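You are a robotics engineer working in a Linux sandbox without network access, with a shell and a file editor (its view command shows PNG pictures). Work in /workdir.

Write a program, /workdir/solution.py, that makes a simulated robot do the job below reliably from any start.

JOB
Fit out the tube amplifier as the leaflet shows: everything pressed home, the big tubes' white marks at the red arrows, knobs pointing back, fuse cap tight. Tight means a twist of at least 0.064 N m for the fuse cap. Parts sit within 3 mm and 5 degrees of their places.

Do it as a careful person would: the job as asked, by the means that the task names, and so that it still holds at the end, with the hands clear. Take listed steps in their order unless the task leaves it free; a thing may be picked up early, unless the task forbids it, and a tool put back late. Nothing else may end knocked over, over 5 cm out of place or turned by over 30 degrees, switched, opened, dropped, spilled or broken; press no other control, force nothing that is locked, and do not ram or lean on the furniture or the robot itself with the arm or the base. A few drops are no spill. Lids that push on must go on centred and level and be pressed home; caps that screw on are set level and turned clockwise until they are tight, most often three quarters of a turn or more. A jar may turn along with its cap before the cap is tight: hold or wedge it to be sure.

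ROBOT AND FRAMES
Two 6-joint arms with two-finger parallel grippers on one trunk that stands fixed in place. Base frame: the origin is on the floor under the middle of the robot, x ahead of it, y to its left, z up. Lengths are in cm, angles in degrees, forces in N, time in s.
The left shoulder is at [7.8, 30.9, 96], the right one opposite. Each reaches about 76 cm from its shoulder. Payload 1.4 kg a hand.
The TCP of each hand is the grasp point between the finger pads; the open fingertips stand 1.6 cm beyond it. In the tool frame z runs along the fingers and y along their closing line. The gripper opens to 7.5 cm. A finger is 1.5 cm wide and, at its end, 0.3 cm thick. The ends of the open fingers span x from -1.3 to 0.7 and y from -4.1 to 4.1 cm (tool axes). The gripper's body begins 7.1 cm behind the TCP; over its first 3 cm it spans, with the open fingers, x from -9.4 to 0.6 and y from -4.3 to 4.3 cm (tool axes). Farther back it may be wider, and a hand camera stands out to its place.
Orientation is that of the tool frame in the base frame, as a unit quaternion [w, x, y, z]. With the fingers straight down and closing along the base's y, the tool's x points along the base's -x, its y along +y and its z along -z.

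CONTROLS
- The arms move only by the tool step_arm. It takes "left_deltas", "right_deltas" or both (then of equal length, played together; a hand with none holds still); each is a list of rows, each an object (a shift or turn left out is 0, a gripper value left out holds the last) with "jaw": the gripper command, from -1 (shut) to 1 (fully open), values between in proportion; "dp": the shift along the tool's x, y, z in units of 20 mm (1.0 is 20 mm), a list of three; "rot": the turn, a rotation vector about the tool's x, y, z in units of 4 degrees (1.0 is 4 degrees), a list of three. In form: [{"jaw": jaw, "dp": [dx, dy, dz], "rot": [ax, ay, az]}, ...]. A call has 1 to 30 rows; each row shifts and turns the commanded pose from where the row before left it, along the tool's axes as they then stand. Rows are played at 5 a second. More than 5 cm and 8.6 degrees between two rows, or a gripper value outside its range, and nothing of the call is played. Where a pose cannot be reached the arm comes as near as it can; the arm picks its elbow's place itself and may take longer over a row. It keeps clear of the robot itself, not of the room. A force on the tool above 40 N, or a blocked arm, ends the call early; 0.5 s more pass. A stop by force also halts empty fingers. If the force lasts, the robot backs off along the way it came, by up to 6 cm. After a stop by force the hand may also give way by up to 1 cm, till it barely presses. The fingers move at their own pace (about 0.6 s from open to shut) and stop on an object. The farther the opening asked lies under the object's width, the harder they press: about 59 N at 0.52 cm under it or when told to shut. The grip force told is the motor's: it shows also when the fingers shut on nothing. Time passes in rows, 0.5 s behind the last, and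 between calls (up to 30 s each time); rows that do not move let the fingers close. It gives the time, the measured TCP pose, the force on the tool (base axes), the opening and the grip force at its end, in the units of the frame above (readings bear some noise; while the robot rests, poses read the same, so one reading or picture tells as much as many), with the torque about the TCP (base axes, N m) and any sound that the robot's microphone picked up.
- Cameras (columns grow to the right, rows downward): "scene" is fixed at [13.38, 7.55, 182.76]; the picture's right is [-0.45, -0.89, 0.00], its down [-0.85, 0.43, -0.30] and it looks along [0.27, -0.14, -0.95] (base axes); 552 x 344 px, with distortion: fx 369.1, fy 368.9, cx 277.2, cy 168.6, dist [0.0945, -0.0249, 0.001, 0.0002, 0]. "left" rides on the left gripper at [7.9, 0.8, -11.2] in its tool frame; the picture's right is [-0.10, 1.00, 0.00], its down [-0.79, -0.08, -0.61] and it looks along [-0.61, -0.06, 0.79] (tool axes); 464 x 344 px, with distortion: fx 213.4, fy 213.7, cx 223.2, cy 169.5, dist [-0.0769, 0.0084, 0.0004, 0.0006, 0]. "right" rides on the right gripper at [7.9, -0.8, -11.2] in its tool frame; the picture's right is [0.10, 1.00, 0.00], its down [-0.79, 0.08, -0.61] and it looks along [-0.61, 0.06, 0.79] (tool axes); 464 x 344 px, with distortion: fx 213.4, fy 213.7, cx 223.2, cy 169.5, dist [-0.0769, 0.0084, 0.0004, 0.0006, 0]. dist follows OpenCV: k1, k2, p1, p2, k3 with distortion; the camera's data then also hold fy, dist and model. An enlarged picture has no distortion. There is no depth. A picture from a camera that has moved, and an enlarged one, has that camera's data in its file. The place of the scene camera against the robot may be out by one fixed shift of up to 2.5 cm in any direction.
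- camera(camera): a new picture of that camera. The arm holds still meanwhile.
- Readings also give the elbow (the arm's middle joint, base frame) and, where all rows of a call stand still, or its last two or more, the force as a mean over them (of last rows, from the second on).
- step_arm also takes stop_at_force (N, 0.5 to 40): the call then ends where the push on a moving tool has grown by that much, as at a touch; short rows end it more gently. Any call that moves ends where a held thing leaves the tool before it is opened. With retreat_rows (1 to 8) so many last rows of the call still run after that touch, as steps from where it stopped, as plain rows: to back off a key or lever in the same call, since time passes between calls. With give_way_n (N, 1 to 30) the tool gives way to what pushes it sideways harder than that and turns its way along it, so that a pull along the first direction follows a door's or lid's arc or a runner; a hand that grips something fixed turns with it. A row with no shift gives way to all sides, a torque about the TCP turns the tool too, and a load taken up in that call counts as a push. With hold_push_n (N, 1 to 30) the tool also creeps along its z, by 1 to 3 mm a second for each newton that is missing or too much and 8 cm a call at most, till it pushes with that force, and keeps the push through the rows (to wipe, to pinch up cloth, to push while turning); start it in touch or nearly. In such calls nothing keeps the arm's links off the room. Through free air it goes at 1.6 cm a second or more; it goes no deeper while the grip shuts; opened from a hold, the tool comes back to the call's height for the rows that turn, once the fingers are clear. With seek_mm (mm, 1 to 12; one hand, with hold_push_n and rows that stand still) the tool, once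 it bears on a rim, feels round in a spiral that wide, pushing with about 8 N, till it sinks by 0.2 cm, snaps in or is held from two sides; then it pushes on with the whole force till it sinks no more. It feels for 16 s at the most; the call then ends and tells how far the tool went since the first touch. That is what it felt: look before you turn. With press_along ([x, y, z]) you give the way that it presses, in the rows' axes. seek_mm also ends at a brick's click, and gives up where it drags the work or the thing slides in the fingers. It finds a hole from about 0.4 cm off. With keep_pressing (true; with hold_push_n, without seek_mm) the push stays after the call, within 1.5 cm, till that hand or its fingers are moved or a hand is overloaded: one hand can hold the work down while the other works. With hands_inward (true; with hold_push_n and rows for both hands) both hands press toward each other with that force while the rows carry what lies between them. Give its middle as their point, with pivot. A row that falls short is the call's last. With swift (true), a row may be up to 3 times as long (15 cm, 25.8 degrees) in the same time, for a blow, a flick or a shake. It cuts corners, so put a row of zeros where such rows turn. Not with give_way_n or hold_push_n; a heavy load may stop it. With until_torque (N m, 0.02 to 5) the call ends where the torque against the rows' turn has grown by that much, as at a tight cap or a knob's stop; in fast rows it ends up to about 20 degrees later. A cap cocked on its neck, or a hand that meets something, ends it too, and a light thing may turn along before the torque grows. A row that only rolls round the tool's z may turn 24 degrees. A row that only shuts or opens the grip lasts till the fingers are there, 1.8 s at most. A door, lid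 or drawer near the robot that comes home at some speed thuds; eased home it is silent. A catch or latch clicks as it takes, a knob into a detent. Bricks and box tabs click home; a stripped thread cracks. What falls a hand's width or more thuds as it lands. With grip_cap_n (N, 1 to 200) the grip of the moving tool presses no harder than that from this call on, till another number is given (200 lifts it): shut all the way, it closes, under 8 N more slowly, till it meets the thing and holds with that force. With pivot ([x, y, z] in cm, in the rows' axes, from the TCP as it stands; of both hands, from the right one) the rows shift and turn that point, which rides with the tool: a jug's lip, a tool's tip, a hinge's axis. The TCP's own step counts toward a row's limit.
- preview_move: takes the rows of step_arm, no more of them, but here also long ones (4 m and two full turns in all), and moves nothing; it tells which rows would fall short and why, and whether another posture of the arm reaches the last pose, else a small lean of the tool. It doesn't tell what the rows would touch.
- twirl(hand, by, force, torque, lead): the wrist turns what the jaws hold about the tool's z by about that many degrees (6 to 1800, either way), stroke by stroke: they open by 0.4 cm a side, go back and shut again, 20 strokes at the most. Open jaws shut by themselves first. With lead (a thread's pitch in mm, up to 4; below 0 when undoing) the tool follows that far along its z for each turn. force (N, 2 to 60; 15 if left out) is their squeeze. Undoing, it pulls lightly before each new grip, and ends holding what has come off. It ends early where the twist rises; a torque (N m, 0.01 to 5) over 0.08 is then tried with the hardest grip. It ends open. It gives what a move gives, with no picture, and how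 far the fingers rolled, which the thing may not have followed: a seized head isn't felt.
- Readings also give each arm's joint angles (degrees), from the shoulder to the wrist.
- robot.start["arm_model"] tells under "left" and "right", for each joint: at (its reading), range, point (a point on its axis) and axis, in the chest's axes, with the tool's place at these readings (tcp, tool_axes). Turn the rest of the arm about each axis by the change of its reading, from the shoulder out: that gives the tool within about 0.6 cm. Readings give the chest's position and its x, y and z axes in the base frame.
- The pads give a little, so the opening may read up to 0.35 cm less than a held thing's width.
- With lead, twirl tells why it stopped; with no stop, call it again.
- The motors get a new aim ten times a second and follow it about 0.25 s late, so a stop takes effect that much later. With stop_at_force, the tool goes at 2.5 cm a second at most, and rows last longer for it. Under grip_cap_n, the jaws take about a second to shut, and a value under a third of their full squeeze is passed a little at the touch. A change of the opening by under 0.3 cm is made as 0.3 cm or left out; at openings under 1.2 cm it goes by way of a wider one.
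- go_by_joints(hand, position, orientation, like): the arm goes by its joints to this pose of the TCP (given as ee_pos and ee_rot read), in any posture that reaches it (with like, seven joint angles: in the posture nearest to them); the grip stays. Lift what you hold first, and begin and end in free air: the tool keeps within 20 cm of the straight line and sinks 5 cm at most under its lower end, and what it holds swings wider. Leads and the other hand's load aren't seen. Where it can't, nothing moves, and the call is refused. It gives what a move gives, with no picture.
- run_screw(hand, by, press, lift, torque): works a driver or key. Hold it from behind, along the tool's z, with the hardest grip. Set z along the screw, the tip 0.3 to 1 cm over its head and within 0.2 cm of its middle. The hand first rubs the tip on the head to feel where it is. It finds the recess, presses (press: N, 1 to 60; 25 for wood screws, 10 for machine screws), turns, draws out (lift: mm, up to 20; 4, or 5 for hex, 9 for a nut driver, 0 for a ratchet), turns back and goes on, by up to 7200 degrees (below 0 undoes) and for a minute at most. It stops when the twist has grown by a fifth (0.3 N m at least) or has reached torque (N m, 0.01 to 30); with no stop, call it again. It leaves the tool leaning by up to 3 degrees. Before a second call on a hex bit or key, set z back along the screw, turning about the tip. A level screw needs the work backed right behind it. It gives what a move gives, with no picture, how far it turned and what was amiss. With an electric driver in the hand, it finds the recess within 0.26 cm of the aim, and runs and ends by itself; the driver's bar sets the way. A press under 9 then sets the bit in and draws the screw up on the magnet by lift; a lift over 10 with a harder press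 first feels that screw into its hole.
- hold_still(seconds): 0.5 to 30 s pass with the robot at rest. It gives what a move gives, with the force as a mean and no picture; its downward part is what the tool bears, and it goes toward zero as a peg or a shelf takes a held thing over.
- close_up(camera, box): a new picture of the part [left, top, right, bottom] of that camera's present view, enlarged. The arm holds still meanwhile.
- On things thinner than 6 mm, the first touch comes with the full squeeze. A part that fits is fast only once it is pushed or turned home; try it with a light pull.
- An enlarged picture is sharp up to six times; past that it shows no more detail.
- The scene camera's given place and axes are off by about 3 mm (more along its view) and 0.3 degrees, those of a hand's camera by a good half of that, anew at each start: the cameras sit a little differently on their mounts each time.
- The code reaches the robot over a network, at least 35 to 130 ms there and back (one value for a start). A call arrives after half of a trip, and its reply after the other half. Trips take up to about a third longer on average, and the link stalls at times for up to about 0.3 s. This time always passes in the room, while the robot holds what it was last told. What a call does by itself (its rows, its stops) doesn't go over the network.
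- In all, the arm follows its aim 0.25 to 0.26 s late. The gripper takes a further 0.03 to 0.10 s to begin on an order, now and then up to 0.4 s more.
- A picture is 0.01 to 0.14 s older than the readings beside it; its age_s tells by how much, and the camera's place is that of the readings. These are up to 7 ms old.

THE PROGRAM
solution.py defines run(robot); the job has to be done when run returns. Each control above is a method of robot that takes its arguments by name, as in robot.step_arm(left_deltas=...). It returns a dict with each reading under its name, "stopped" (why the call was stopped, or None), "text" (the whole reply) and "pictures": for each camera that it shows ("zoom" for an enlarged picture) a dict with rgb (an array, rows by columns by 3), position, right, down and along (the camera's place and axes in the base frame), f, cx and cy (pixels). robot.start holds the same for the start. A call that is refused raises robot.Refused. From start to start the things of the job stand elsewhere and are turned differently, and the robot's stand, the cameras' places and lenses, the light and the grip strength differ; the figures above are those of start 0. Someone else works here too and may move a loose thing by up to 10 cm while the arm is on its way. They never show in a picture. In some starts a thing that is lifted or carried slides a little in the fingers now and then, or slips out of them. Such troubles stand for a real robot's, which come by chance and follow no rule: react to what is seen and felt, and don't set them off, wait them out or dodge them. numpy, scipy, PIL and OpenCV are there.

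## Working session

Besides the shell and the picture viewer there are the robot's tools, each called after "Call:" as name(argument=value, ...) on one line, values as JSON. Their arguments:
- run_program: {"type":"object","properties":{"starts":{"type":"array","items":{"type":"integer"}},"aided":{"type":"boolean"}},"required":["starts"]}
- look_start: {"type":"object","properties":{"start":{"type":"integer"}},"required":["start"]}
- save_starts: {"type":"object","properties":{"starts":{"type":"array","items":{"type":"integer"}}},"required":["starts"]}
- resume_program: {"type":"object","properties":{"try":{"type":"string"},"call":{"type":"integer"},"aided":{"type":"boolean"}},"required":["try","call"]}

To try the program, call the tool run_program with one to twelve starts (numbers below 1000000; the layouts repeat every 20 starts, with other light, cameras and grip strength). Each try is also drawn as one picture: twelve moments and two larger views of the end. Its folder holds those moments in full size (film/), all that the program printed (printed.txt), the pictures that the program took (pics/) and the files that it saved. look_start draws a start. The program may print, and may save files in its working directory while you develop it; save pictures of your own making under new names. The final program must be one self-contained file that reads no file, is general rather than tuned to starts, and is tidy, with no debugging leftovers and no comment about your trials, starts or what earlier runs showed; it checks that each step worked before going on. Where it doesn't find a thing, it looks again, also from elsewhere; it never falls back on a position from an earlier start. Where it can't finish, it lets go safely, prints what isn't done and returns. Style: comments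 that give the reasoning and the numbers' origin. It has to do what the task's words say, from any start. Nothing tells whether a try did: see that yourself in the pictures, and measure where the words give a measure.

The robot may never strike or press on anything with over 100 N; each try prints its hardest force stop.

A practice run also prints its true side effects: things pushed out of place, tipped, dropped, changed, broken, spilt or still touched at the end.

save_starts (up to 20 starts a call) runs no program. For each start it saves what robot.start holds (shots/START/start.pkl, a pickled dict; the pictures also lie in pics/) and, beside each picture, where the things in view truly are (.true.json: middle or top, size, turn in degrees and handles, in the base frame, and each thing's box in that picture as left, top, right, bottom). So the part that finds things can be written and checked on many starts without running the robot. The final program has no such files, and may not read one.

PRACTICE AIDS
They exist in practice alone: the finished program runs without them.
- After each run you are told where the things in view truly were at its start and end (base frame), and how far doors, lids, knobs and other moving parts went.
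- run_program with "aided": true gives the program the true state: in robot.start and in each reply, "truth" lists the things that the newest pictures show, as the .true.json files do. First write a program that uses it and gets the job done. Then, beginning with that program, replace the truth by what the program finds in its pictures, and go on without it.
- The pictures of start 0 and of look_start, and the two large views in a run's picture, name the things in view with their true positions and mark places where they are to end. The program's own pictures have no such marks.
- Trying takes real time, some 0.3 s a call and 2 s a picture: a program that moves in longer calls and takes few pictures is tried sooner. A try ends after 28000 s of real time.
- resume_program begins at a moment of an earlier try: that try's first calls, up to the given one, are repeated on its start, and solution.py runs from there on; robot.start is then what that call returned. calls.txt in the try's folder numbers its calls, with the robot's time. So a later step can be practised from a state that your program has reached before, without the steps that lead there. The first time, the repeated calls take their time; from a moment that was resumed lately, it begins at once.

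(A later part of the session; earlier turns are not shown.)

```bash
cd /workdir && cat src/c_*.py && cat t32.py
```

```text
# ------------------------------------------------------------------ the kit
# The kit's own shape, measured by fitting it to many hand-camera views. Its frame has the origin in the middle
# of the chassis top, x toward the back (the transformers), y to the left, z up. Where the kit stands, and
# where its parts are, is found anew in the pictures.

MAT_Z = -5.06
MAT = (-16.1, 10.1, -34.1, 34.1)                       # x from, to, y from, to
CHASSIS = (-10.0, 10.0, -17.0, 17.0, MAT_Z, -0.06)     # the same, then z from, to; the print lies 0.06 above the top
TRANSFORMERS = [(4.4, 9.8, 6.7, 15.3, 0.0, 6.6), (4.4, 9.4, -3.5, 3.5, 0.0, 5.4)]
STANDS = {"output": (-15.0, -10.0, 20.0, 32.5, MAT_Z, -3.4), "rectifier": (-7.5, -2.5, 27.5, 32.5, MAT_Z, -3.4),
          "fuse": (-6.0, -3.0, 20.0, 23.0, MAT_Z, -3.76), "driver": (-0.3, 3.3, -33.8, -19.5, MAT_Z, -3.81)}
LEAFLET = (12.0, 30.0, -18.0, 18.0, MAT_Z, 8.0)        # its foot; higher up it leans away
RECTIFIER_SOCKET, OUTPUT_SOCKETS = (0.0, 13.0), [(0.0, 0.0), (0.0, 6.5)]
DRIVER_SOCKETS = [(6.0, -12.5), (0.0, -6.5), (0.0, -12.5)]
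FUSE_HOLDER = (-6.6, 13.0)
SHAFTS = [(-6.6, 4.5), (-6.6, -1.0), (-6.6, -6.5), (-6.6, -12.0)]
OCTAL_TOP, NOVAL_TOP, HOLDER_TOP, SHAFT_TOP = 1.5, 0.84, 2.13, 1.42
BOXES = [CHASSIS, *TRANSFORMERS, *STANDS.values()]
# Upright cylinders as x, y, radius, z from, to.
FIXED_POSTS = ([(*xy, 1.7, 0.0, OCTAL_TOP) for xy in [RECTIFIER_SOCKET] + OUTPUT_SOCKETS]
               + [(*xy, 1.1, 0.0, NOVAL_TOP) for xy in DRIVER_SOCKETS] + [(*FUSE_HOLDER, 0.85, 0.0, 1.3),
                                                                           (*FUSE_HOLDER, 0.55, 0.0, HOLDER_TOP)]
               + [(*xy, 0.35, 0.0, SHAFT_TOP) for xy in SHAFTS])


def within(points, box, margin):
    return ((points[..., :2] > np.array(box[0:4:2]) - margin) & (points[..., :2] < np.array(box[1:4:2]) + margin)).all(-1)


def outline(x0, x1, y0, y1, z, pitch, **style):
    """The sides of a level rectangle, anticlockwise from above: right, back, left, front."""
    corners = [(x0, y0, z), (x1, y0, z), (x1, y1, z), (x0, y1, z)]
    return [line(corners[i], corners[(i + 1) % 4], pitch, **style) for i in range(4)]


def kit_edges():
    """Every edge of the bare kit that shows well in any light."""
    pieces = [line((-4.1, -16, 0), (-4.1, 16, 0), look=DARK_LINE, width=0.1)]     # the printed red line
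    angle = np.radians(np.linspace(-135, 135, 11))                                # the scale round each shaft
    spokes = np.stack([np.cos(angle), np.sin(angle), 0 * angle], 1)
    pieces += [Edges(np.array([*xy, 0]) + 1.55 * spokes, spokes, DARK_LINE, 0.07, 1.5) for xy in SHAFTS]
    for x, y in [RECTIFIER_SOCKET] + OUTPUT_SOCKETS:
        arrow = [(x - 1.73, y, 0), (x - 2.63, y + 0.41, 0), (x - 2.63, y - 0.41, 0)]
        pieces += [line(arrow[i], arrow[(i + 1) % 3], 0.42, look=LIGHTER) for i in range(3)]
        pieces += [circle((x, y, OCTAL_TOP - 0.03), 0.992, 12), circle((x, y, OCTAL_TOP + 0.02), 1.718, 16, weight=0.5)]
    pieces += [circle((*xy, NOVAL_TOP), 0.625, 10, look=LIGHTER) for xy in DRIVER_SOCKETS]
    pieces += [circle((*FUSE_HOLDER, HOLDER_TOP), 0.28, 8, look=LIGHTER, weight=0.5),
               circle((*FUSE_HOLDER, 0.04), 0.86, 12, side=1, look=LIGHTER)]
    right, back, left, front = outline(*CHASSIS[:4], -0.095, 0.6, look=DARKER)
    back.look, back.weight = np.full(len(back), STEP), back.weight * 0.3          # against table or leaflet
    pieces += [right, back, left, front]
    pieces += outline(*MAT, MAT_Z, 0.8, look=LESS_BLUE)
    for stand in STANDS.values():
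        pieces += outline(*stand[:4], stand[5], 0.65)
    return joined(pieces)


KIT_EDGES = kit_edges()


def hidden(eye, points, posts):
    """Which points are out of sight from the eye, behind the kit's boxes or behind upright posts."""
    ray = points - eye
    ray = np.where(np.abs(ray) < 1e-9, 1e-9, ray)
    end = 1 - 0.25 / np.linalg.norm(ray, axis=1)       # a point is not hidden by the surface that it lies on
    covered = np.zeros(len(points), bool)
    for box in BOXES:
        a, b = (np.array(box[0::2]) + 0.05 - eye) / ray, (np.array(box[1::2]) - 0.05 - eye) / ray
        enter, leave = np.minimum(a, b).max(1), np.maximum(a, b).min(1)
        covered |= (enter < leave) & (enter < end) & (leave > 0)
    flat = (ray[:, :2] ** 2).sum(1)
    for x, y, radius, z0, z1 in FIXED_POSTS + posts:
        to = np.array([x, y]) - eye[:2]
        middle = ray[:, :2] @ to / flat
        half2 = middle ** 2 - (to @ to - radius ** 2) / flat
        half = np.sqrt(np.maximum(half2, 0))
        a, b = (z0 - eye[2]) / ray[:, 2], (z1 - 0.03 - eye[2]) / ray[:, 2]
        enter, leave = np.maximum(middle - half, np.minimum(a, b)), np.minimum(middle + half, np.maximum(a, b))
        covered |= (half2 > 0) & (enter < leave) & (enter < end) & (leave > 0)
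    return covered


def kit_model(camera, posts, covered=None, slip=(0.0, 0.0, 0.0)):
    """The model for fit_edges that moves the camera (six parameters, kit's frame) and the mat under the chassis (three)."""
    def model(x, chosen):
        T = moved(camera, x[:6])
        if chosen is None:
            eye, points = T[:3, 3], KIT_EDGES.points
            seen = apply(inverse(T), points)
            keep = (seen[:, 2] > 3) & (((eye - points) * KIT_EDGES.facing).sum(1) >= 0)
            keep &= ~hidden(eye, points, posts)
            chosen = KIT_EDGES[keep if covered is None else keep & ~covered(seen)]
        dx, dy, angle = x[6:] + slip
        edges, on_mat = chosen.placed(inverse(T)), chosen.points[:, 2] < -1
        edges.points[on_mat] = apply(inverse(T) @ pose(turn(angle * UP), (dx, dy, 0)), chosen.points[on_mat])
        return edges, chosen
    return model


def find_kit(shot):
    """The kit's pose in the base frame from a picture taken from above, with the share of edges that agree.

    The picture is laid flat at about table height, and a plan of the blue mat with the pale chassis on it is
    tried at every place and turn. Fitting the edges then gives the true height, from the kit's known size.
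    """
    cell, height = 1.0, 77.0
    xs, ys = np.arange(0, 120, cell), np.arange(-75, 75, cell)
    grid = np.stack(np.broadcast_arrays(xs[:, None], ys[None, :], height), -1)
    pixels = shot.pixels(apply(inverse(shot.told), grid))
    red, green, blue = np.moveaxis(shot.sample(pixels) + 8, -1, 0)
    inside = shot.holds(pixels, 0)
    mat = (np.clip((blue / red - 1.1) * 3, 0, 1) * inside).astype(np.float32)
    pale = (np.clip(np.minimum(blue, green) / 60 - 0.8, 0, 1) * (blue > 0.55 * red) * (1 - mat) * inside).astype(np.float32)
    span = np.arange(-42, 43) * cell
    plan = np.stack(np.broadcast_arrays(span[:, None], span[None, :], 0.0), -1)

    best = []
    for yaw in range(-180, 180, 4):
        local = plan @ turn_z(yaw)
        top = within(local, CHASSIS, 0)
        want_mat = np.where(within(local, MAT, 0), 1.0 - 2 * top, -1.0 * within(local, MAT, 4))
        score = cv2.filter2D(mat, -1, np.float32(want_mat), borderType=cv2.BORDER_CONSTANT)
        score += 0.5 * cv2.filter2D(pale, -1, np.float32(top), borderType=cv2.BORDER_CONSTANT)
        i, j = np.unravel_index(score.argmax(), score.shape)
        best.append((score[i, j], yaw, xs[i], ys[j]))
    _, yaw, x, y = max(best)
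    guess = pose(turn_z(yaw), (x, y, height - MAT_Z - 1.5))

    def model(x, chosen):
        camera = inverse(moved(guess, x)) @ shot.told
        return kit_model(camera, [])(np.zeros(9), chosen)

    sight = unit(guess[:3, 3] - shot.told[:3, 3])
    covariance = np.diag(np.array([1.5, 1.5, 1.0, 0.005, 0.005, 0.04]) ** 2)
    covariance[:3, :3] += 4.0 ** 2 * np.outer(sight, sight)       # the height was a guess
    fit = locate_edges([shot], model, np.zeros(6), covariance, 30)
    found = moved(guess, fit.x)
    return pose(turn([0, 0, turn_vector(found[:3, :3])[2]]), found[:3, 3]), fit.share
import sys,pickle,numpy as np,cv2,glob,os
exec(''.join(open(f).read() for f in sorted(glob.glob('src/[a-z]_*.py'))))
np.set_printoptions(precision=1,suppress=True)
rows=[]
for d in sorted(os.listdir('shots'),key=int):
    s=pickle.load(open(f'shots/{d}/start.pkl','rb')); p=s['pictures']['scene']
    kit,share=find_kit(Shot(p))[:2]
    rows.append((share,d,kit[:3,3]-[58,0,80.46],yaw_of(kit),p['position'],np.array(s['left_ee_pos']),np.array(s['right_ee_pos'])))
rows.sort(key=lambda r:r[0])
for r in rows[:12]: print('%.2f'%r[0],r[1],r[2],'%.1f'%r[3],'cam',r[4])
E=np.array([np.r_[r[2],r[3]] for r in rows if r[0]>.4]); print(len(E),'sd',E.std(0),'max',np.abs(E).max(0))
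print('cams',np.min([r[4] for r in rows],0),np.max([r[4] for r in rows],0)); print('L',np.min([r[5] for r in rows],0),np.max([r[5] for r in rows],0),'R',np.min([r[6] for r in rows],0),np.max([r[6] for r in rows],0))
print('big errors',[(r[1],round(r[0],2)) for r in rows if np.abs(r[2]).max()>3 or abs(r[3])>1])
```

```bash
cd /workdir && cat src/d_*.py
```

```text
# ------------------------------------------------------------------ the arm

FULL_OPENING = 7.5
# One finger in the tool frame, as x, thickness outward from its inner face, z (measured in side views).
FINGER = np.array([(0.7, 0, 1.6), (-0.4, 0, 1.6), (0.7, 0.35, 1.6), (-0.4, 0.35, 1.6), (0.7, 0, -6.0), (0.7, 3.2, -6.0),
                   (-6.5, 0, -3.8), (-6.5, 2.6, -3.8), (-9.3, 0, -6.0), (-9.3, 3.2, -6.0)])
# Per joint, from the shoulder out: how far friction leaves it behind its command (measured on slow moves).
FRICTION = np.radians([0.2, 0.8, 0.3, 0.15, 0.25, 0.2])
SHAKE = np.radians([0.3, 0.9, 0.45, 0.45, 0.45, 0.4])            # a swing of one row that just stirs each joint
STIFFNESS = np.array([80.0, 80.0, 80.0, 10.0, 10.0, 10.0])       # N m a radian, from torque against lag in a push


class Trouble(Exception):
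    """A step didn't go as meant; the job looks again and carries on from what it then finds."""


def hand_rotation(yaw, tilt):
    """Closing line level; yaw (degrees) is where the hand faces, tilt how far the fingers rise toward there."""
    return turn_z(yaw) @ turn([0, -np.radians(tilt), 0]) @ np.diag([-1.0, 1.0, -1.0])


class Chain:
    """The arm's six joints, from robot.start["arm_model"]."""

    def __init__(self, model, chest):
        self.joints = [i for i, (low, high) in enumerate(model["range"]) if high > low]
        self.rest = np.radians(model["at"])[self.joints]
        self.limits = np.radians(model["range"])[self.joints]
        self.points = apply(chest, model["point"])[self.joints]
        self.axes = unit(np.array(model["axis"])[self.joints] @ chest[:3, :3].T)
        self.tool = chest @ pose(Rotation.from_matrix(np.array(model["tool_axes"]).T).as_matrix(), model["tcp"])

    def walk(self, q):
        """The tool's pose, and each joint's point and axis."""
        T, points, axes = np.eye(4), np.empty((6, 3)), np.empty((6, 3))
        for i in range(6):
            points[i], axes[i] = apply(T, self.points[i]), T[:3, :3] @ self.axes[i]
            R = turn(self.axes[i] * (q[i] - self.rest[i]))
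            T = T @ pose(R, self.points[i] - R @ self.points[i])
        return T @ self.tool, points, axes

    def pose(self, q):
        return self.walk(q)[0]

    def jacobian(self, q):
        T, points, axes = self.walk(q)
        return np.vstack([np.cross(axes, T[:3, 3] - points).T, axes.T])

    def solve(self, T, q):
        """Joint angles near q that reach T, or None."""
        scale = np.array([1, 1, 1, 20, 20, 20.0])
        for _ in range(40):
            miss = gap(T, self.pose(q)) * scale
            if np.linalg.norm(miss) < 1e-3:
                return q
            J = self.jacobian(q) * scale[:, None]
            step = np.linalg.solve(J.T @ J + 0.05 * np.eye(6), J.T @ miss)
            q = np.clip(q + step * min(1, 0.35 / np.abs(step).max()), *self.limits.T)
        return None

    def room(self, q):
        """Degrees left to the nearest joint limit."""
        return np.degrees(np.minimum(q - self.limits[:, 0], self.limits[:, 1] - q).min())

    def leverage(self, q):
        """Gravity's lever on each joint, about 1 for a level forearm; the masses are rough guesses."""
        T, points, axes = self.walk(q)
        hand = 0.6 * points[5] + 0.4 * T[:3, 3]
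        masses = np.array([hand, 0.25 * points[2] + 0.35 * points[3] + 0.4 * hand, 0.45 * points[3] + 0.55 * hand] + [hand] * 3)
        return (axes * np.cross(masses - points, -UP)).sum(1) / 30


class Calibration:
    """A Kalman filter from the motors' angles to where hand and camera truly are against the kit.

    The links stand off their motors by a fixed angle, a sag under gravity and the gears' play; what these do
    not explain is slack, which is forgotten as the joint travels. Every look at the kit updates all of it, and
    also how far the mat has slipped under the chassis (x, y and turn), as the presses make the chassis creep.
    """
    OFFSET, SAG, PLAY, SLACK, KIT, MOUNT, SLIP = (slice(6 * i, 6 * i + 6) for i in range(7))
    SLACK_SIZE = np.radians([0.15, 0.12, 0.12, 0.12, 0.1, 0.1])

    def __init__(self, chain, kit, mount):
        self.chain, self.kit, self.mount = chain, kit, mount
        self.x = np.zeros(39)
        self.x[self.SAG] = np.radians([0, 0.4, 0.8, 0.8, 0, 0])
        self.x[self.PLAY] = np.radians([0.15, 0, 0, 0, 0.08, 0.07])
        self.P = np.diag(np.r_[np.radians([1.0, 2.2, 2.2, 2.2, 1.5, 1.5]), np.radians([0.01, 0.8, 1.0, 1.0, 1.0, 0.1]),
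                               np.radians([0.07, 0.05, 0.07, 0.04, 0.04, 0.03]), self.SLACK_SIZE,
                               1.2, 1.2, 0.6, np.radians([0.03, 0.03, 0.3]), 0.15, 0.15, 0.15, np.radians([0.2] * 3),
                               0.02, 0.02, np.radians(0.02)] ** 2)

    def play(self):
        return self.x[self.PLAY]

    def links(self, q, way, x):
        return q + x[self.OFFSET] + x[self.SAG] * self.chain.leverage(q) - x[self.PLAY] * way + x[self.SLACK]

    def tool(self, q, way, x=None):
        x = self.x if x is None else x
        return inverse(moved(self.kit, x[self.KIT])) @ self.chain.pose(self.links(q, way, x))

    def camera_mount(self, x=None):
        return moved(self.mount, (self.x if x is None else x)[self.MOUNT])

    def camera(self, q, way, x=None):
        return self.tool(q, way, x) @ self.camera_mount(x)

    def motors(self, tool, way, q):
        """Motor angles near q that put the tool at this pose in the kit's frame, or None."""
        links = self.chain.solve(moved(self.kit, self.x[self.KIT]) @ tool, q)
        if links is None:
            return None
        q = links
        for _ in range(3):
            q = q + links - self.links(q, way, self.x)
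        return q

    def travelled(self, angles):
        keep = np.ones_like(self.x)
        keep[self.SLACK] = np.exp(-np.abs(angles) / 0.25 - 0.05)
        self.x *= keep
        self.P *= np.outer(keep, keep)
        self.P[self.SLACK, self.SLACK] += np.diag((1 - keep[self.SLACK] ** 2) * self.SLACK_SIZE ** 2)

    def nudged(self):
        """Allows for the chassis having crept by some tenths of a millimetre, while the mat stayed."""
        creep = np.zeros((len(self.x), 3))
        creep[self.KIT][:2, :2], creep[self.KIT][5, 2], creep[self.SLIP] = self.kit[:2, :2], 1, -np.eye(3)
        self.P += creep @ np.diag([0.04, 0.03, np.radians(0.05)]) ** 2 @ creep.T

    def expect(self, q, way):
        """The camera's expected pose; how that and the slip depend on the state, and their covariance."""
        camera, units = self.camera(q, way), np.eye(len(self.x))
        H = np.stack([gap(self.camera(q, way, self.x + 1e-5 * e), camera) / 1e-5 for e in units], 1)
        H = np.vstack([H, units[self.SLIP]])
        return camera, H, H @ self.P @ H.T

    def learn(self, H, step, information):
        """Takes in a fit that had this filter's covariance as its prior."""
        S = H @ self.P @ H.T
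        gain = self.P @ H.T @ np.linalg.inv(S)
        self.x += gain @ step
        self.P -= gain @ (S - np.linalg.inv(information)) @ gain.T
        self.P = (self.P + self.P.T) / 2


class Arm:
    """One arm with its camera. Poses are the true ones, in the kit's frame, unless they are called commands."""

    def __init__(self, robot, side, kit):
        self.robot, self.side = robot, side
        start = robot.start
        chest = pose(np.array(start["chest axes"], float).T, start["chest position"])
        self.chain = Chain(start["arm_model"][side], chest)
        self.q, self.way, self.calibration = self.chain.rest, np.zeros(6), None
        self.random = np.random.default_rng(0)
        self.sounds = ""                # what the microphone has picked up since this was last cleared
        self.holding = 0.0              # the width of what is between the fingers
        self.read(start)
        self.command = self.reading
        view = Shot(start["pictures"][side])
        self.lens, self.size = (view.f, view.centre), view.size
        self.calibration = Calibration(self.chain, kit, inverse(self.reading) @ view.told)

    def read(self, reply):
        self.reply = reply
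        w, x, y, z = reply[self.side + "_ee_rot"]
        self.reading = pose(Rotation.from_quat([x, y, z, w]).as_matrix(), reply[self.side + "_ee_pos"])
        self.opening = reply[self.side + "_gripper_width"]
        self.force = np.array(reply[self.side + "_wrist_force"])
        self.moment = np.array(reply[self.side + "_moment"])
        # Angles (to 0.045 degrees) and pose (to 0.02 cm and 0.07 degrees) are rounded apart, so both count.
        told = np.radians(reply[self.side + "_joint angles"])[self.chain.joints]
        scale = np.radians(0.045) / np.r_[[0.02] * 3, np.radians([0.07] * 3)]
        J = self.chain.jacobian(told) * scale[:, None]
        q = told + np.linalg.solve(J.T @ J + np.eye(6), J.T @ (gap(self.reading, self.chain.pose(told)) * scale))
        self.way = np.clip(self.way + (q - self.q) / np.radians(0.15), -1, 1)
        if self.calibration:
            self.calibration.travelled(q - self.q)
        self.q = q

    def tool(self):
        return self.calibration.tool(self.q, self.way)

    def camera(self):
        return self.calibration.camera(self.q, self.way)

    def facing(self):
        """The hand's yaw, as hand_rotation takes it."""
        x, y = self.tool()[:2, 1]
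        return np.degrees(np.arctan2(-x, y))

    def motors(self, tool, way=None, near=None):
        q = self.calibration.motors(tool, self.way if way is None else way, self.q if near is None else near)
        if q is None:
            raise Trouble("a pose is out of reach")
        return q

    # -- moving

    def send(self, commands, opening=None, **options):
        """Plays commanded poses, a row to each; gives why the robot stopped early, or None."""
        poses, last = [], self.command
        for T in commands:
            step = gap(T, last)
            count = int(max(np.linalg.norm(step[:3]) / 4.9, np.degrees(np.linalg.norm(step[3:])) / 8.5)) + 1
            poses += [moved(last, step * (i + 1) / count) for i in range(count)]
            last = T
        for first in range(0, len(poses), 30):
            rows, last = [], self.command
            for T in poses[first:first + 30]:
                step = inverse(last) @ T
                rows.append({"dp": (step[:3, 3] / 2).tolist(), "rot": (np.degrees(turn_vector(step[:3, :3])) / 4).tolist()})
                last = T
            if opening is not None:
                rows[0]["jaw"] = float(np.clip(2 * opening / FULL_OPENING - 1, -1, 1))
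            self.read(self.robot.step_arm(**{self.side + "_deltas": rows}, **options))
            self.command = last
            self.sounds += str(self.reply.get("heard", ""))
            fell_short = any("out of reach" in key for key in self.reply)
            if self.reply["stopped"] or fell_short:
                self.command = self.reading         # the robot has given up the command
            if self.opening < self.holding / 2:
                self.holding = 0.0
                raise Trouble("the part has slipped out of the fingers")
            if self.reply["stopped"] or fell_short:
                return self.reply["stopped"] or "out of reach"
        return None

    def move(self, commands, opening=None):
        """Plays commands through free air, where any stop means trouble."""
        stopped = self.send(commands, opening)
        if stopped:
            raise Trouble(f"a move was stopped ({stopped})")

    def commanded_angles(self):
        q = self.chain.solve(self.command, self.q)
        return self.q if q is None else q

    def ramp(self, q0, q1, pace):
        """Commands along the joints' straight way, easing in and out; pace is the mean cm to a row."""
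        marks = [self.chain.pose(q0 + (q1 - q0) * t) for t in np.linspace(0, 1, 7)]
        steps = np.array([gap(a, b) for a, b in zip(marks, marks[1:])])
        length, angle = np.linalg.norm(steps[:, :3], axis=1).max() * 6, np.linalg.norm(steps[:, 3:], axis=1).max() * 6
        count = int(np.ceil(max(length / pace, np.degrees(angle) / 5.3, 1)))      # peak 1.57 times the mean, under 8.6
        return [self.chain.pose(q0 + (q1 - q0) * (1 - np.cos(np.pi * i / count)) / 2) for i in range(1, count + 1)]

    def recall(self, way, gain):
        """The robot never tells its command, and that wanders. At rest in free air it lies just the friction ahead
        of joints that last turned these ways; a small difference from that is noise in part, a large one is not."""
        believed = self.commanded_angles()
        difference = self.q + way * FRICTION - believed
        lost = (np.abs(difference) > FRICTION + np.radians(1.2)).any()
        self.command = self.chain.pose(believed + (1 if lost else gain) * difference)

    def travel(self, tools, pace=3.0, opening=None):
        """A free move by the joints' straight way from pose to pose; good to about half a centimetre."""
        commands, command, q = [], self.commanded_angles(), self.q
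        for tool in tools:
            before, q = q, self.motors(tool, near=q)
            way = np.clip((q - before) / np.radians(0.5), -1, 1)
            commands += self.ramp(command, q + way * FRICTION, pace)
            command = q + way * FRICTION
        self.move(commands + commands[-1:], opening)
        self.recall(way, 0.4)

    def follow(self, path, count):
        """Commands along path(0...1), easing in and out, with the friction made up for from the first row on."""
        commands, q = [], self.q
        way, ahead = np.zeros(6), self.commanded_angles() - self.q
        for i in range(1, count + 1):
            before, q = q, self.motors(path((1 - np.cos(np.pi * i / count)) / 2), near=q)
            way = np.clip(way + (q - before) / np.radians(0.15), -1, 1)
            ahead = ahead + np.abs(way) * (np.sign(way) * FRICTION - ahead)
            commands.append(self.chain.pose(q + ahead + self.calibration.play() * np.abs(way) * (np.sign(way) - self.way)))
        return commands + commands[-1:]

    def line(self, tool, pace=1.0, degrees=5.0):
        start = self.tool()
        step = gap(tool, start)
        count = int(max(np.linalg.norm(step[:3]) / pace, np.degrees(np.linalg.norm(step[3:])) / degrees)) + 2
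        return self.follow(lambda t: moved(start, step * t), count)

    def glide(self, tool, pace=1.0):
        self.move(self.line(tool, pace))

    def rise(self, height, pace=0.7):
        self.glide(pose(None, height * UP) @ self.tool(), pace)
        self.recall(self.way, 0.3)

    def grip(self, opening, force=None):
        """Opens or shuts the fingers; under a limit to their force they take a second longer."""
        self.holding = 0.0
        self.send([self.command] * (7 if force else 2), opening, grip_cap_n=force or 200)

    def shake(self, aims, strengths):
        """Commands that swing about these joint angles, one way and the other in turn."""
        signs = self.random.choice([-1, 1], 6)
        return [self.chain.pose(aim + signs * SHAKE * strength * (-1) ** i)
                for i, (aim, strength) in enumerate(zip(aims, strengths))]

    def settle(self, tool, gain=0.6, rows=12):
        """Comes to rest at a pose nearby, to about 0.6 mm: a dying shake works the joints free of their friction."""
        q = self.motors(tool, np.zeros(6))
        self.move(self.shake([q] * (rows + 1), np.r_[np.linspace(1.9, 0.5, rows), 0]))
        self.way = np.zeros(6)
        self.recall(self.way, gain)

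    def land(self, tool, point, drop=0.2, beyond=0.5):
        """Sets one of the tool's points down where it is at this pose, to about 1 mm.

        The arm settles just above; then the shoulder alone lowers it, while friction holds the other joints.
        """
        J = self.chain.jacobian(self.q)[:, 1]
        sweep = self.calibration.kit[:3, :3].T @ (J[:3] + np.cross(J[3:], self.reading[:3, :3] @ point))
        q = self.motors(pose(None, drop * sweep / sweep[2]) @ tool, np.zeros(6))
        down = -np.eye(6)[1] * np.sign(sweep[2]) * (FRICTION[1] + (drop + beyond) / abs(sweep[2]))
        self.move(self.shake([q] * 13 + [q + down * t for t in (0.5, 0.75, 1)], np.r_[np.linspace(1.9, 0.5, 12), np.zeros(4)]))
        self.way = np.eye(6)[1] * np.sign(down)

    def strain(self, force, point):
        """What to add to the joints' commands for the tool to push with a force (kit's axes) at one of its points.

        The joints are springs of unlike strength, so a plain shift of the command would also push sideways.
        """
        force = self.calibration.kit[:3, :3] @ force
        lever = self.reading[:3, :3] @ point
        bend = self.chain.jacobian(self.q).T @ np.r_[force / 100, np.cross(lever, force) / 100] / STIFFNESS
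        return bend * min(1, 0.125 / np.abs(bend).max())       # with friction on top, the robot calls 0.17 blocked

    def aim(self, angles, rows=3):
        """Takes the command to these joint angles evenly."""
        start = self.commanded_angles()
        return self.send([self.chain.pose(start + (angles - start) * min(i / rows, 1)) for i in range(1, rows + 2)])

    def relax(self):
        """Takes the load off: the command comes back to where the joints stand."""
        self.aim(self.q, 4)

    def bear_down(self, forces):
        """Pushes harder than plain rows may, with one force after another until a snap is heard; then takes the load off.

        The robot's command creeps down by an amount that it doesn't tell; about 6 N to a centimetre, by the
        force that is left. The way back is therefore no part of the command as it is known here.
        """
        for force in forces:
            stopped = self.send([self.command] * 8, hold_push_n=force, press_along=(-self.tool()[2, :3]).tolist())
            if stopped or "snap" in self.sounds:
                break
        self.relax()
        for _ in range(5):
            if abs(self.force[2]) < 2.5:
                break
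            known = self.command
            self.send([pose(None, np.clip(self.force[2] / 7, -1, 2) * UP) @ known] * 3)
            self.command = known

    # -- looking

    def covered(self, seen):
        """Which points, in the camera's frame, lie behind the gripper in the picture."""
        xy = seen[:, :2] / np.maximum(seen[:, 2:], 0.5)
        covered = xy[:, 1] > 0.3                      # the gripper's body
        for side in (-1, 1):
            corners = apply(inverse(self.calibration.camera_mount()), (FINGER + [0, self.opening / 2, 0]) * [1, side, 1])
            hull = cv2.convexHull(np.float32(corners[:, :2] / corners[:, 2:]), clockwise=False)[:, 0]
            along = unit(np.roll(hull, -1, 0) - hull)
            offset = xy[:, None] - hull
            covered |= (along[:, 0] * offset[..., 1] - along[:, 1] * offset[..., 0] > -0.02).all(1)
        return covered

    def picture(self, box=None):
        if box is None:
            return Shot(self.robot.camera(camera=self.side)["pictures"][self.side])
        return Shot(self.robot.close_up(camera=self.side, box=[int(round(v)) for v in box])["pictures"]["zoom"])

    def close_up(self, points, least=78):
        """An enlarged picture that holds these points; 78 px of the view is the sixfold limit of sharpness."""
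        seen = apply(inverse(self.camera()), points)
        pixels = seen[:, :2] / np.maximum(seen[:, 2:], 1) * self.lens[0] + self.lens[1]
        low, high = pixels.min(0), pixels.max(0)
        half = self.size * min(1, max(((high - low + 8) / self.size).max(), least / self.size[0])) / 2
        middle = np.clip((low + high) / 2, half, self.size - half)
        return self.picture([*(middle - half), *(middle + half)])

    def locate(self, shots, posts):
        """Finds the camera against the kit in these pictures, and learns from it. False if the kit wasn't found."""
        camera, H, covariance = self.calibration.expect(self.q, self.way)
        model = kit_model(camera, posts, self.covered, self.calibration.x[Calibration.SLIP])
        precision, zero = np.linalg.inv(covariance), np.zeros(9)
        unsure = np.sqrt(covariance.diagonal()[3:6].max()) > np.radians(0.7)
        fit = None
        if not unsure:
            rough = fit_edges(shots[:1], model, zero, zero, precision, (6, 4))
            fit = fit_edges(shots, model, rough.x, zero, precision, (5, 3))
        if unsure or fit.share < 0.7:
            wide = locate_edges(shots, model, zero, covariance * (1 if unsure else 9), 45)
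            wide = fit_edges(shots, model, wide.x, zero, precision, (3,))
            fit = wide if unsure or wide.share > fit.share else fit
        if fit.hits < 25 or fit.share < (0.5 if fit.hits > 60 else 0.8):
            return False
        self.calibration.learn(H, fit.x, fit.information)
        return True
```

```bash
cd /workdir && cat src/e_*.py src/f_*.py
```

```text
# ------------------------------------------------------------------ the parts
# Every part is round. Its frame has the origin at its foot, z up its axis and x toward its white mark.

@dataclass(eq=False)
class Kind:
    """One kind of part. Shapes and colours were measured in enlarged pictures, the fits by touch."""
    name: str
    length: float
    radius: float
    rims: list              # radius, height, radius of the core that hides the rim's far side, weight
    walls: list             # radius, height from, to, weight
    probe: tuple            # radius and height of a ring of plain colour
    tint: tuple             # that colour over the mat's, as red/green, blue/green and green
    stand: str = None       # which stand has holes for it
    lift: float = 0.0       # how high that stand holds its foot
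    mark: np.ndarray = None     # the white mark's corners, anticlockwise as seen


def big_tube(name, length, tint, stand):
    return Kind(name, length, 1.65,
                rims=[(1.634, 1.41, 9, 2), (1.65, 3.33, 9, 1), (1.49, 3.585, 9, 0.5), (0.795, 4.215, 9, 1),
                      (1.275, 4.185, 0.9, 1), (1.275, length - 1.775, 9, 1)],
                walls=[(1.63, 1.6, 3.2, 2), (0.803, 4.4, length - 3.2, 0.7)], probe=(1.64, 2.3), tint=tint, stand=stand, lift=0.18,
                mark=np.array([(1.625, -0.33, 1.6), (1.625, 0.33, 1.6), (1.625, 0.33, 3.25), (1.625, -0.33, 3.25)]))


OUTPUT = big_tube("output tube", 10.2, (1.53, 0.54, 0.66), "output")
RECTIFIER = big_tube("rectifier tube", 8.0, (2.02, 0.39, 0.7), "rectifier")
DRIVER = Kind("driver tube", 5.4, 1.0, rims=[(0.535, 1.54, 9, 1), (0.86, 1.5, 0.62, 1), (0.855, 4.26, 9, 1)],
              walls=[(0.547, 1.7, 3.6, 1)], probe=(0.55, 2.2), tint=(1.35, 0.74, 0.6), stand="driver", lift=0.5)
SHIELD = Kind("shield", 6.0, 1.29, rims=[(1.286, 6.0, 0, 1), (0.581, 6.0, 0, 1), (1.282, 0.0, 9, 0.7)],
              walls=[(1.284, 0.3, 5.8, 0.3)], probe=(0.93, 6.0), tint=(1.35, 0.67, 2.07))
FUSE = Kind("fuse", 3.2, 0.32, rims=[(0.316, 3.17, 0, 1), (0.315, 2.57, 9, 1), (0.315, 0.63, 9, 1), (0.315, 0.02, 9, 1)],
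            walls=[(0.317, 0.05, 0.6, 1), (0.29, 0.75, 2.5, 1), (0.317, 2.65, 3.1, 1)], probe=(0.3, 2.9), tint=(1.46, 0.59, 1.33),
            stand="fuse")
CAP = Kind("fuse cap", 2.4, 1.05, rims=[(1.021, 0.0, 9, 1), (0.933, 2.4, 0, 0.7)], walls=[(1.023, 0.1, 2.2, 1)],
           probe=(1.02, 1.2), tint=(4.1, 0.88, 0.28))
KNOB = Kind("knob", 2.0, 1.25, rims=[(1.24, 0.0, 9, 2), (1.246, 0.31, 1.1, 1), (0.925, 2.02, 0, 0.5)],
            walls=[(1.243, 0.03, 0.28, 2), (1.031, 0.5, 1.8, 0.5)], probe=(1.03, 1.1), tint=(1.2, 0.84, 0.41),
            mark=np.array([(0.12, -0.136, 2.04), (0.95, -0.136, 2.04), (0.95, 0.136, 2.04), (0.12, 0.136, 2.04)]))


class View:
    """What the camera can see from one place: its pose in the kit's frame, and what stands in its way."""

    def __init__(self, camera, posts, covered=None):
        self.camera, self.posts, self.covered = camera, posts, covered
        self.eye, self.inward = camera[:3, 3], inverse(camera)

    def sees(self, points):
        seen = apply(self.inward, points)
        clear = (seen[:, 2] > 3) & ~hidden(self.eye, points, self.posts)
        return clear if self.covered is None else clear & ~self.covered(seen)

    def colours(self, shot, points):
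        """The colours at these points; NaN where one isn't in sight."""
        pixels = shot.pixels(apply(self.inward, points))
        return np.where((self.sees(points) & shot.holds(pixels))[:, None], shot.sample(pixels), np.nan)


def part_edges(kind, eye, pitch=0.2, marked=False):
    """The edges that a part shows to an eye (given in the part's frame)."""
    distance = max(np.hypot(*eye[:2]), 2.0)
    pieces = []
    for radius, z, core, weight in kind.rims:
        rim = circle((0, 0, z), radius, int(max(2 * np.pi * radius / pitch, 10)), weight=weight)
        core = 9 if eye[2] < z + 1 else core
        pieces.append(rim[(rim.points[:, 0] > radius ** 2 / distance) | (np.abs(rim.points[:, 1]) > core)])
    for radius, low, high, weight in kind.walls:
        x = radius ** 2 / distance
        pieces += [line((x, y, low), (x, y, high), pitch, weight=weight) for y in np.sqrt(radius ** 2 - x * x) * np.array([-1, 1])]
    edges = joined(pieces).placed(pose(turn([0, 0, np.arctan2(eye[1], eye[0])])))
    if marked and kind.mark is not None and mark_faces(kind, eye):
        sides = [line(a, b, 0.1, look=DARKER, weight=2) for a, b in zip(kind.mark, np.roll(kind.mark, -1, 0))]
        edges = joined([edges] + [side for side in sides if len(side) > 7])
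    return edges


def mark_faces(kind, eye):
    normal = unit(np.cross(kind.mark[1] - kind.mark[0], kind.mark[2] - kind.mark[1]))
    return normal @ unit(eye - kind.mark.mean(0)) > (0.06 if normal[2] > 0.5 else 0.3)


def part_model(kind, part, view, marked=False):
    """The model for fit_edges whose six parameters move the part (given in the kit's frame)."""
    def model(x, chosen):
        T = moved(part, x)
        if chosen is None:
            chosen = part_edges(kind, apply(inverse(T), view.eye), 0.12 if kind is FUSE else 0.2, marked)
            chosen = chosen[view.sees(apply(T, chosen.points))]
        return chosen.placed(view.inward @ T), chosen
    return model


def in_sight(kind, part, view):
    """The share of a part's edges that nothing hides."""
    edges = part_edges(kind, apply(inverse(part), view.eye), 0.5)
    return np.average(view.sees(apply(part, edges.points)), weights=edges.weight)


def support(xy):
    """The height of what a part would stand on at these places: the mat, or the table 0.9 cm below it."""
    return np.where(within(xy, MAT, 0), MAT_Z + 0.1, MAT_Z - 0.8)


def part_scores(shot, view, kinds, places):
    """For each kind and place (x, y), from 0 to 1: how well the picture shows such a part standing there."""
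    smooth = cv2.GaussianBlur(shot.rgb, (0, 0), max(1.0, shot.f[0] / 330))
    smooth /= 25 + cv2.blur(smooth.mean(2), (7, 7))[..., None]
    gx, gy = (cv2.Sobel(smooth, -1, *order) * max(1.0, shot.f[0] / 330) / 8 for order in ((1, 0), (0, 1)))
    tensor = np.dstack([(a * b).mean(2) for a, b in ((gx, gx), (gx, gy), (gy, gy))])
    eye, scores = view.eye, []
    toward = unit(np.c_[eye[:2] - places, np.zeros(len(places))])
    axes = np.stack([toward, np.cross(UP, toward), np.broadcast_to(UP, toward.shape)], 1) @ view.camera[:3, :3]
    for kind in kinds:
        feet = np.c_[places, support(places) + kind.lift]
        edges = part_edges(kind, np.array([np.linalg.norm(eye[:2] - places.mean(0)) + 2, 0, eye[2] - MAT_Z]), 0.45)
        edges = edges[edges.points[:, 2] > (1.3 if kind is FUSE else -1)]       # the fuse's foot is in its block
        seen = np.float32(apply(view.inward, feet)[:, None] + edges.points @ axes)
        at = np.float32(shot.pixels(seen))
        tx, ty = np.moveaxis(unit(shot.pixels(seen + 0.02 * np.float32(edges.along @ axes)) - at), 2, 0)
        xx, xy, yy = np.moveaxis(cv2.remap(tensor, at, None, cv2.INTER_LINEAR), 2, 0)
        across = np.sqrt(np.maximum(xx * ty * ty - 2 * xy * tx * ty + yy * tx * tx, 0))
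        along = np.sqrt(np.maximum(xx + yy - across ** 2, 0))
        weight = edges.weight * (shot.holds(at) & ~view.covered(seen.reshape(-1, 3)).reshape(at.shape[:2]))
        fit = np.clip((across - 1.5 * along) / 0.025, 0, 1)
        scores.append((fit * weight).sum(1) / np.maximum(weight.sum(1), 0.8 * edges.weight.sum()))
    return np.array(scores)


def mat_colour(shot, view):
    """The mat's colour in this light, which serves as the white balance."""
    grid = np.stack(np.meshgrid(np.arange(MAT[0] + 0.6, MAT[1]), np.arange(MAT[2] + 0.6, MAT[3]), [MAT_Z]), -1).reshape(-1, 3)
    colours = view.colours(shot, grid[~within(grid, CHASSIS, 1)])
    return np.nanmedian(colours, 0) + 4 if np.isfinite(colours).any() else np.array([58.0, 64.0, 76.0])


def off_colour(kind, part, shot, view, mat):
    """How far a part's colour is from its kind's, in units of what light and shade do to it."""
    angle = np.arctan2(*(view.eye - part[:3, 3])[1::-1]) + np.radians(np.linspace(-65, 65, 14))
    ring = np.stack([kind.probe[0] * np.cos(angle), kind.probe[0] * np.sin(angle), kind.probe[1] + 0 * angle], 1)
    colours = view.colours(shot, part[:3, 3] + ring)
    if np.isfinite(colours[:, 0]).sum() < 5:
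        return 2.0
    red, green, blue = (np.nanmedian(colours, 0) + 4) / mat
    return np.linalg.norm(np.log(np.array([red / green, blue / green, green]) / kind.tint) / [0.13, 0.15, 0.4])


def candidates(shot, view, kinds):
    """(score, kind, pose) wherever the picture may show one of these kinds standing beside the chassis."""
    xs, ys = np.arange(MAT[0] - 10, MAT[1] + 5, 0.2), np.arange(MAT[2] - 10, MAT[3] + 10, 0.2)
    places = np.stack(np.meshgrid(xs, ys, indexing="ij"), -1)
    seen = apply(view.inward, np.dstack([places, np.full(places.shape[:2], MAT_Z + 2)]))
    near = shot.holds(shot.pixels(seen), -10) & (seen[..., 2] > 6) & (seen[..., 2] < 42) & ~within(places, CHASSIS, 0.8)
    if not near.any():
        return []
    found = []
    for kind, scores in zip(kinds, part_scores(shot, view, kinds, places[near])):
        grid = np.zeros(near.shape, np.float32)
        grid[near] = scores
        peaks = (grid > 0.42) & (grid == cv2.dilate(grid, np.ones((9, 9))))
        found += [(score, kind, pose(None, (*xy, support(xy) + kind.lift))) for score, xy in zip(grid[peaks], places[peaks])]
    return found


def find_mark(kind, part, shot, view):
    """The turn (degrees) that brings a part's mark to where the picture shows a white bar on dark, or None."""
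    a, b, _, d = kind.mark
    along, across = sorted([b - a, d - a], key=np.linalg.norm, reverse=True)
    bar = kind.mark.mean(0) + np.outer(np.linspace(-0.3, 0.3, 5), along)
    if kind is KNOB:
        flanks = [bar + side * across for side in (-1.1, 1.1)]
    else:
        flanks = [bar @ turn_z(side) for side in (-21, 21)]
    patch = np.vstack([bar - 0.2 * across, bar + 0.2 * across, *flanks])
    turns = np.arange(-180, 180, 2)
    poses = [part @ pose(turn_z(degrees)) for degrees in turns]
    white = view.colours(shot, np.vstack([apply(T, patch) for T in poses])).min(1).reshape(len(turns), 4, -1) + 10
    white[[not mark_faces(kind, apply(inverse(T), view.eye)) for T in poses]] = np.nan
    contrast = np.nan_to_num(np.log(white[:, :2].min(1) / white[:, 2:].max(1)))
    contrast = np.sort(contrast, 1)[:, 1:].mean(1)
    best = turns[contrast.argmax()]
    if contrast.max() < 0.35:
        return None
    near = (np.abs(wrap(turns - best)) < 20) & (contrast > contrast.max() / 2)
    return best + wrap(turns[near] - best).mean()


# ------------------------------------------------------------------ room for the hand

@lru_cache
def hand_points(opening):
    """Points over the fingers, the gripper's body, the wrist and the camera, in the tool frame."""
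    points = []
    for z in np.arange(1.6, -7.2, -0.55):
        back = np.interp(-z, [-1.6, 0, 2.8, 3.9, 4.6], [-0.4, -1.8, -4.6, -6.6, -9.3])
        thickness = np.interp(-z, [-1.6, 0, 3, 7.1], [0.35, 0.75, 1.8, 3.2])
        points += [(x, side * (opening / 2 + y), z) for x in np.linspace(back, 0.7, int(2 - back)) for y in (0, thickness)
                   for side in (-1, 1)]

    def block(x, y, z):
        grid = np.stack(np.meshgrid(*(np.linspace(a, b, int((b - a) / 1.1) + 2) for a, b in (x, y, z))), -1).reshape(-1, 3)
        return grid[((grid == grid.min(0)) | (grid == grid.max(0))).any(1)]

    return np.vstack([points, block((-9.4, 0.7), (-4.4, 4.4), (-10.1, -7.1)), block((-8.5, 0.0), (-3.6, 3.6), (-24, -10.1)),
                      block((6.8, 10.0), (-2.4, 2.4), (-13.8, -10.6)), block((0.0, 7.0), (-1.5, 1.5), (-15.0, -12.5))])


def clearance(points, posts):
    """The least distance from these points (kit's frame) to the mat, the kit's boxes and the posts."""
    least = points[:, 2].min() - MAT_Z
    for box in BOXES + [LEAFLET]:
        out = np.maximum(np.array(box[0::2]) - points, points - np.array(box[1::2]))
        least = min(least, (np.linalg.norm(np.maximum(out, 0), axis=1) + np.minimum(out.max(1), 0)).min())
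    for x, y, radius, z0, z1 in FIXED_POSTS + posts:
        out = np.stack([np.hypot(points[:, 0] - x, points[:, 1] - y) - radius, points[:, 2] - z1], 1)
        least = min(least, (np.linalg.norm(np.maximum(out, 0), axis=1) + np.minimum(out.max(1), 0)).min())
    return least


def lifted(T, height):
    return pose(T[:3, :3], T[:3, 3] + height * UP)


def ease(arm, tool):
    """How freely the arm stands at a pose: degrees to the nearest joint limit (stretched counts as one), or -1."""
    q = arm.calibration.motors(tool, np.zeros(6), arm.chain.rest)
    return -1.0 if q is None else arm.chain.room(q)


def route(arm, goal, posts, load=()):
    """Poses that take the hand, with the points of its load, up, across and down to goal; None if there are none."""
    start = arm.tool()
    body = np.vstack([hand_points(arm.opening), np.reshape(load, (-1, 3))])
    ends = min(2.0, clearance(apply(start, body), posts), clearance(apply(goal, body), posts))

    def raised(T, height):
        """A pose over T; where the arm is too short for that, the fingers point farther forward."""
        for lean in (0, 7, 14, 21):
            via = lifted(T, max(0, height - T[2, 3])) @ pose(turn([0, -np.radians(lean), 0]))
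            if ease(arm, via) > 12:
                return via
        return T

    def free(a, b):
        qa, qb = (arm.calibration.motors(T, np.zeros(6), arm.chain.rest) for T in (a, b))
        count = int(np.linalg.norm(a[:3, 3] - b[:3, 3]) / 1.5 + np.degrees(np.abs(qa - qb).max()) / 8) + 2
        return min(clearance(apply(arm.calibration.tool(qa + (qb - qa) * t, np.zeros(6)), body), posts)
                   for t in np.linspace(0, 1, count))

    heights = sorted(((a, b) for a in range(0, 25, 4) for b in range(0, 25, 4)), key=sum)
    tried, best = set(), (-np.inf, None)
    for a, b in heights:
        key = (max(a, start[2, 3]), max(b, goal[2, 3]))
        if key in tried:
            continue
        tried.add(key)
        over_start, over_goal = raised(start, a), raised(goal, b)
        room = free(over_start, over_goal)
        if room > best[0] and min(free(start, over_start), free(over_goal, goal)) > ends - 0.4:
            best = room, [via for via, end in ((over_start, start), (over_goal, goal)) if via[2, 3] > end[2, 3]] + [goal]
            if room > 2.5:
                break
    return best[1] if best[0] > 0.8 else None
```

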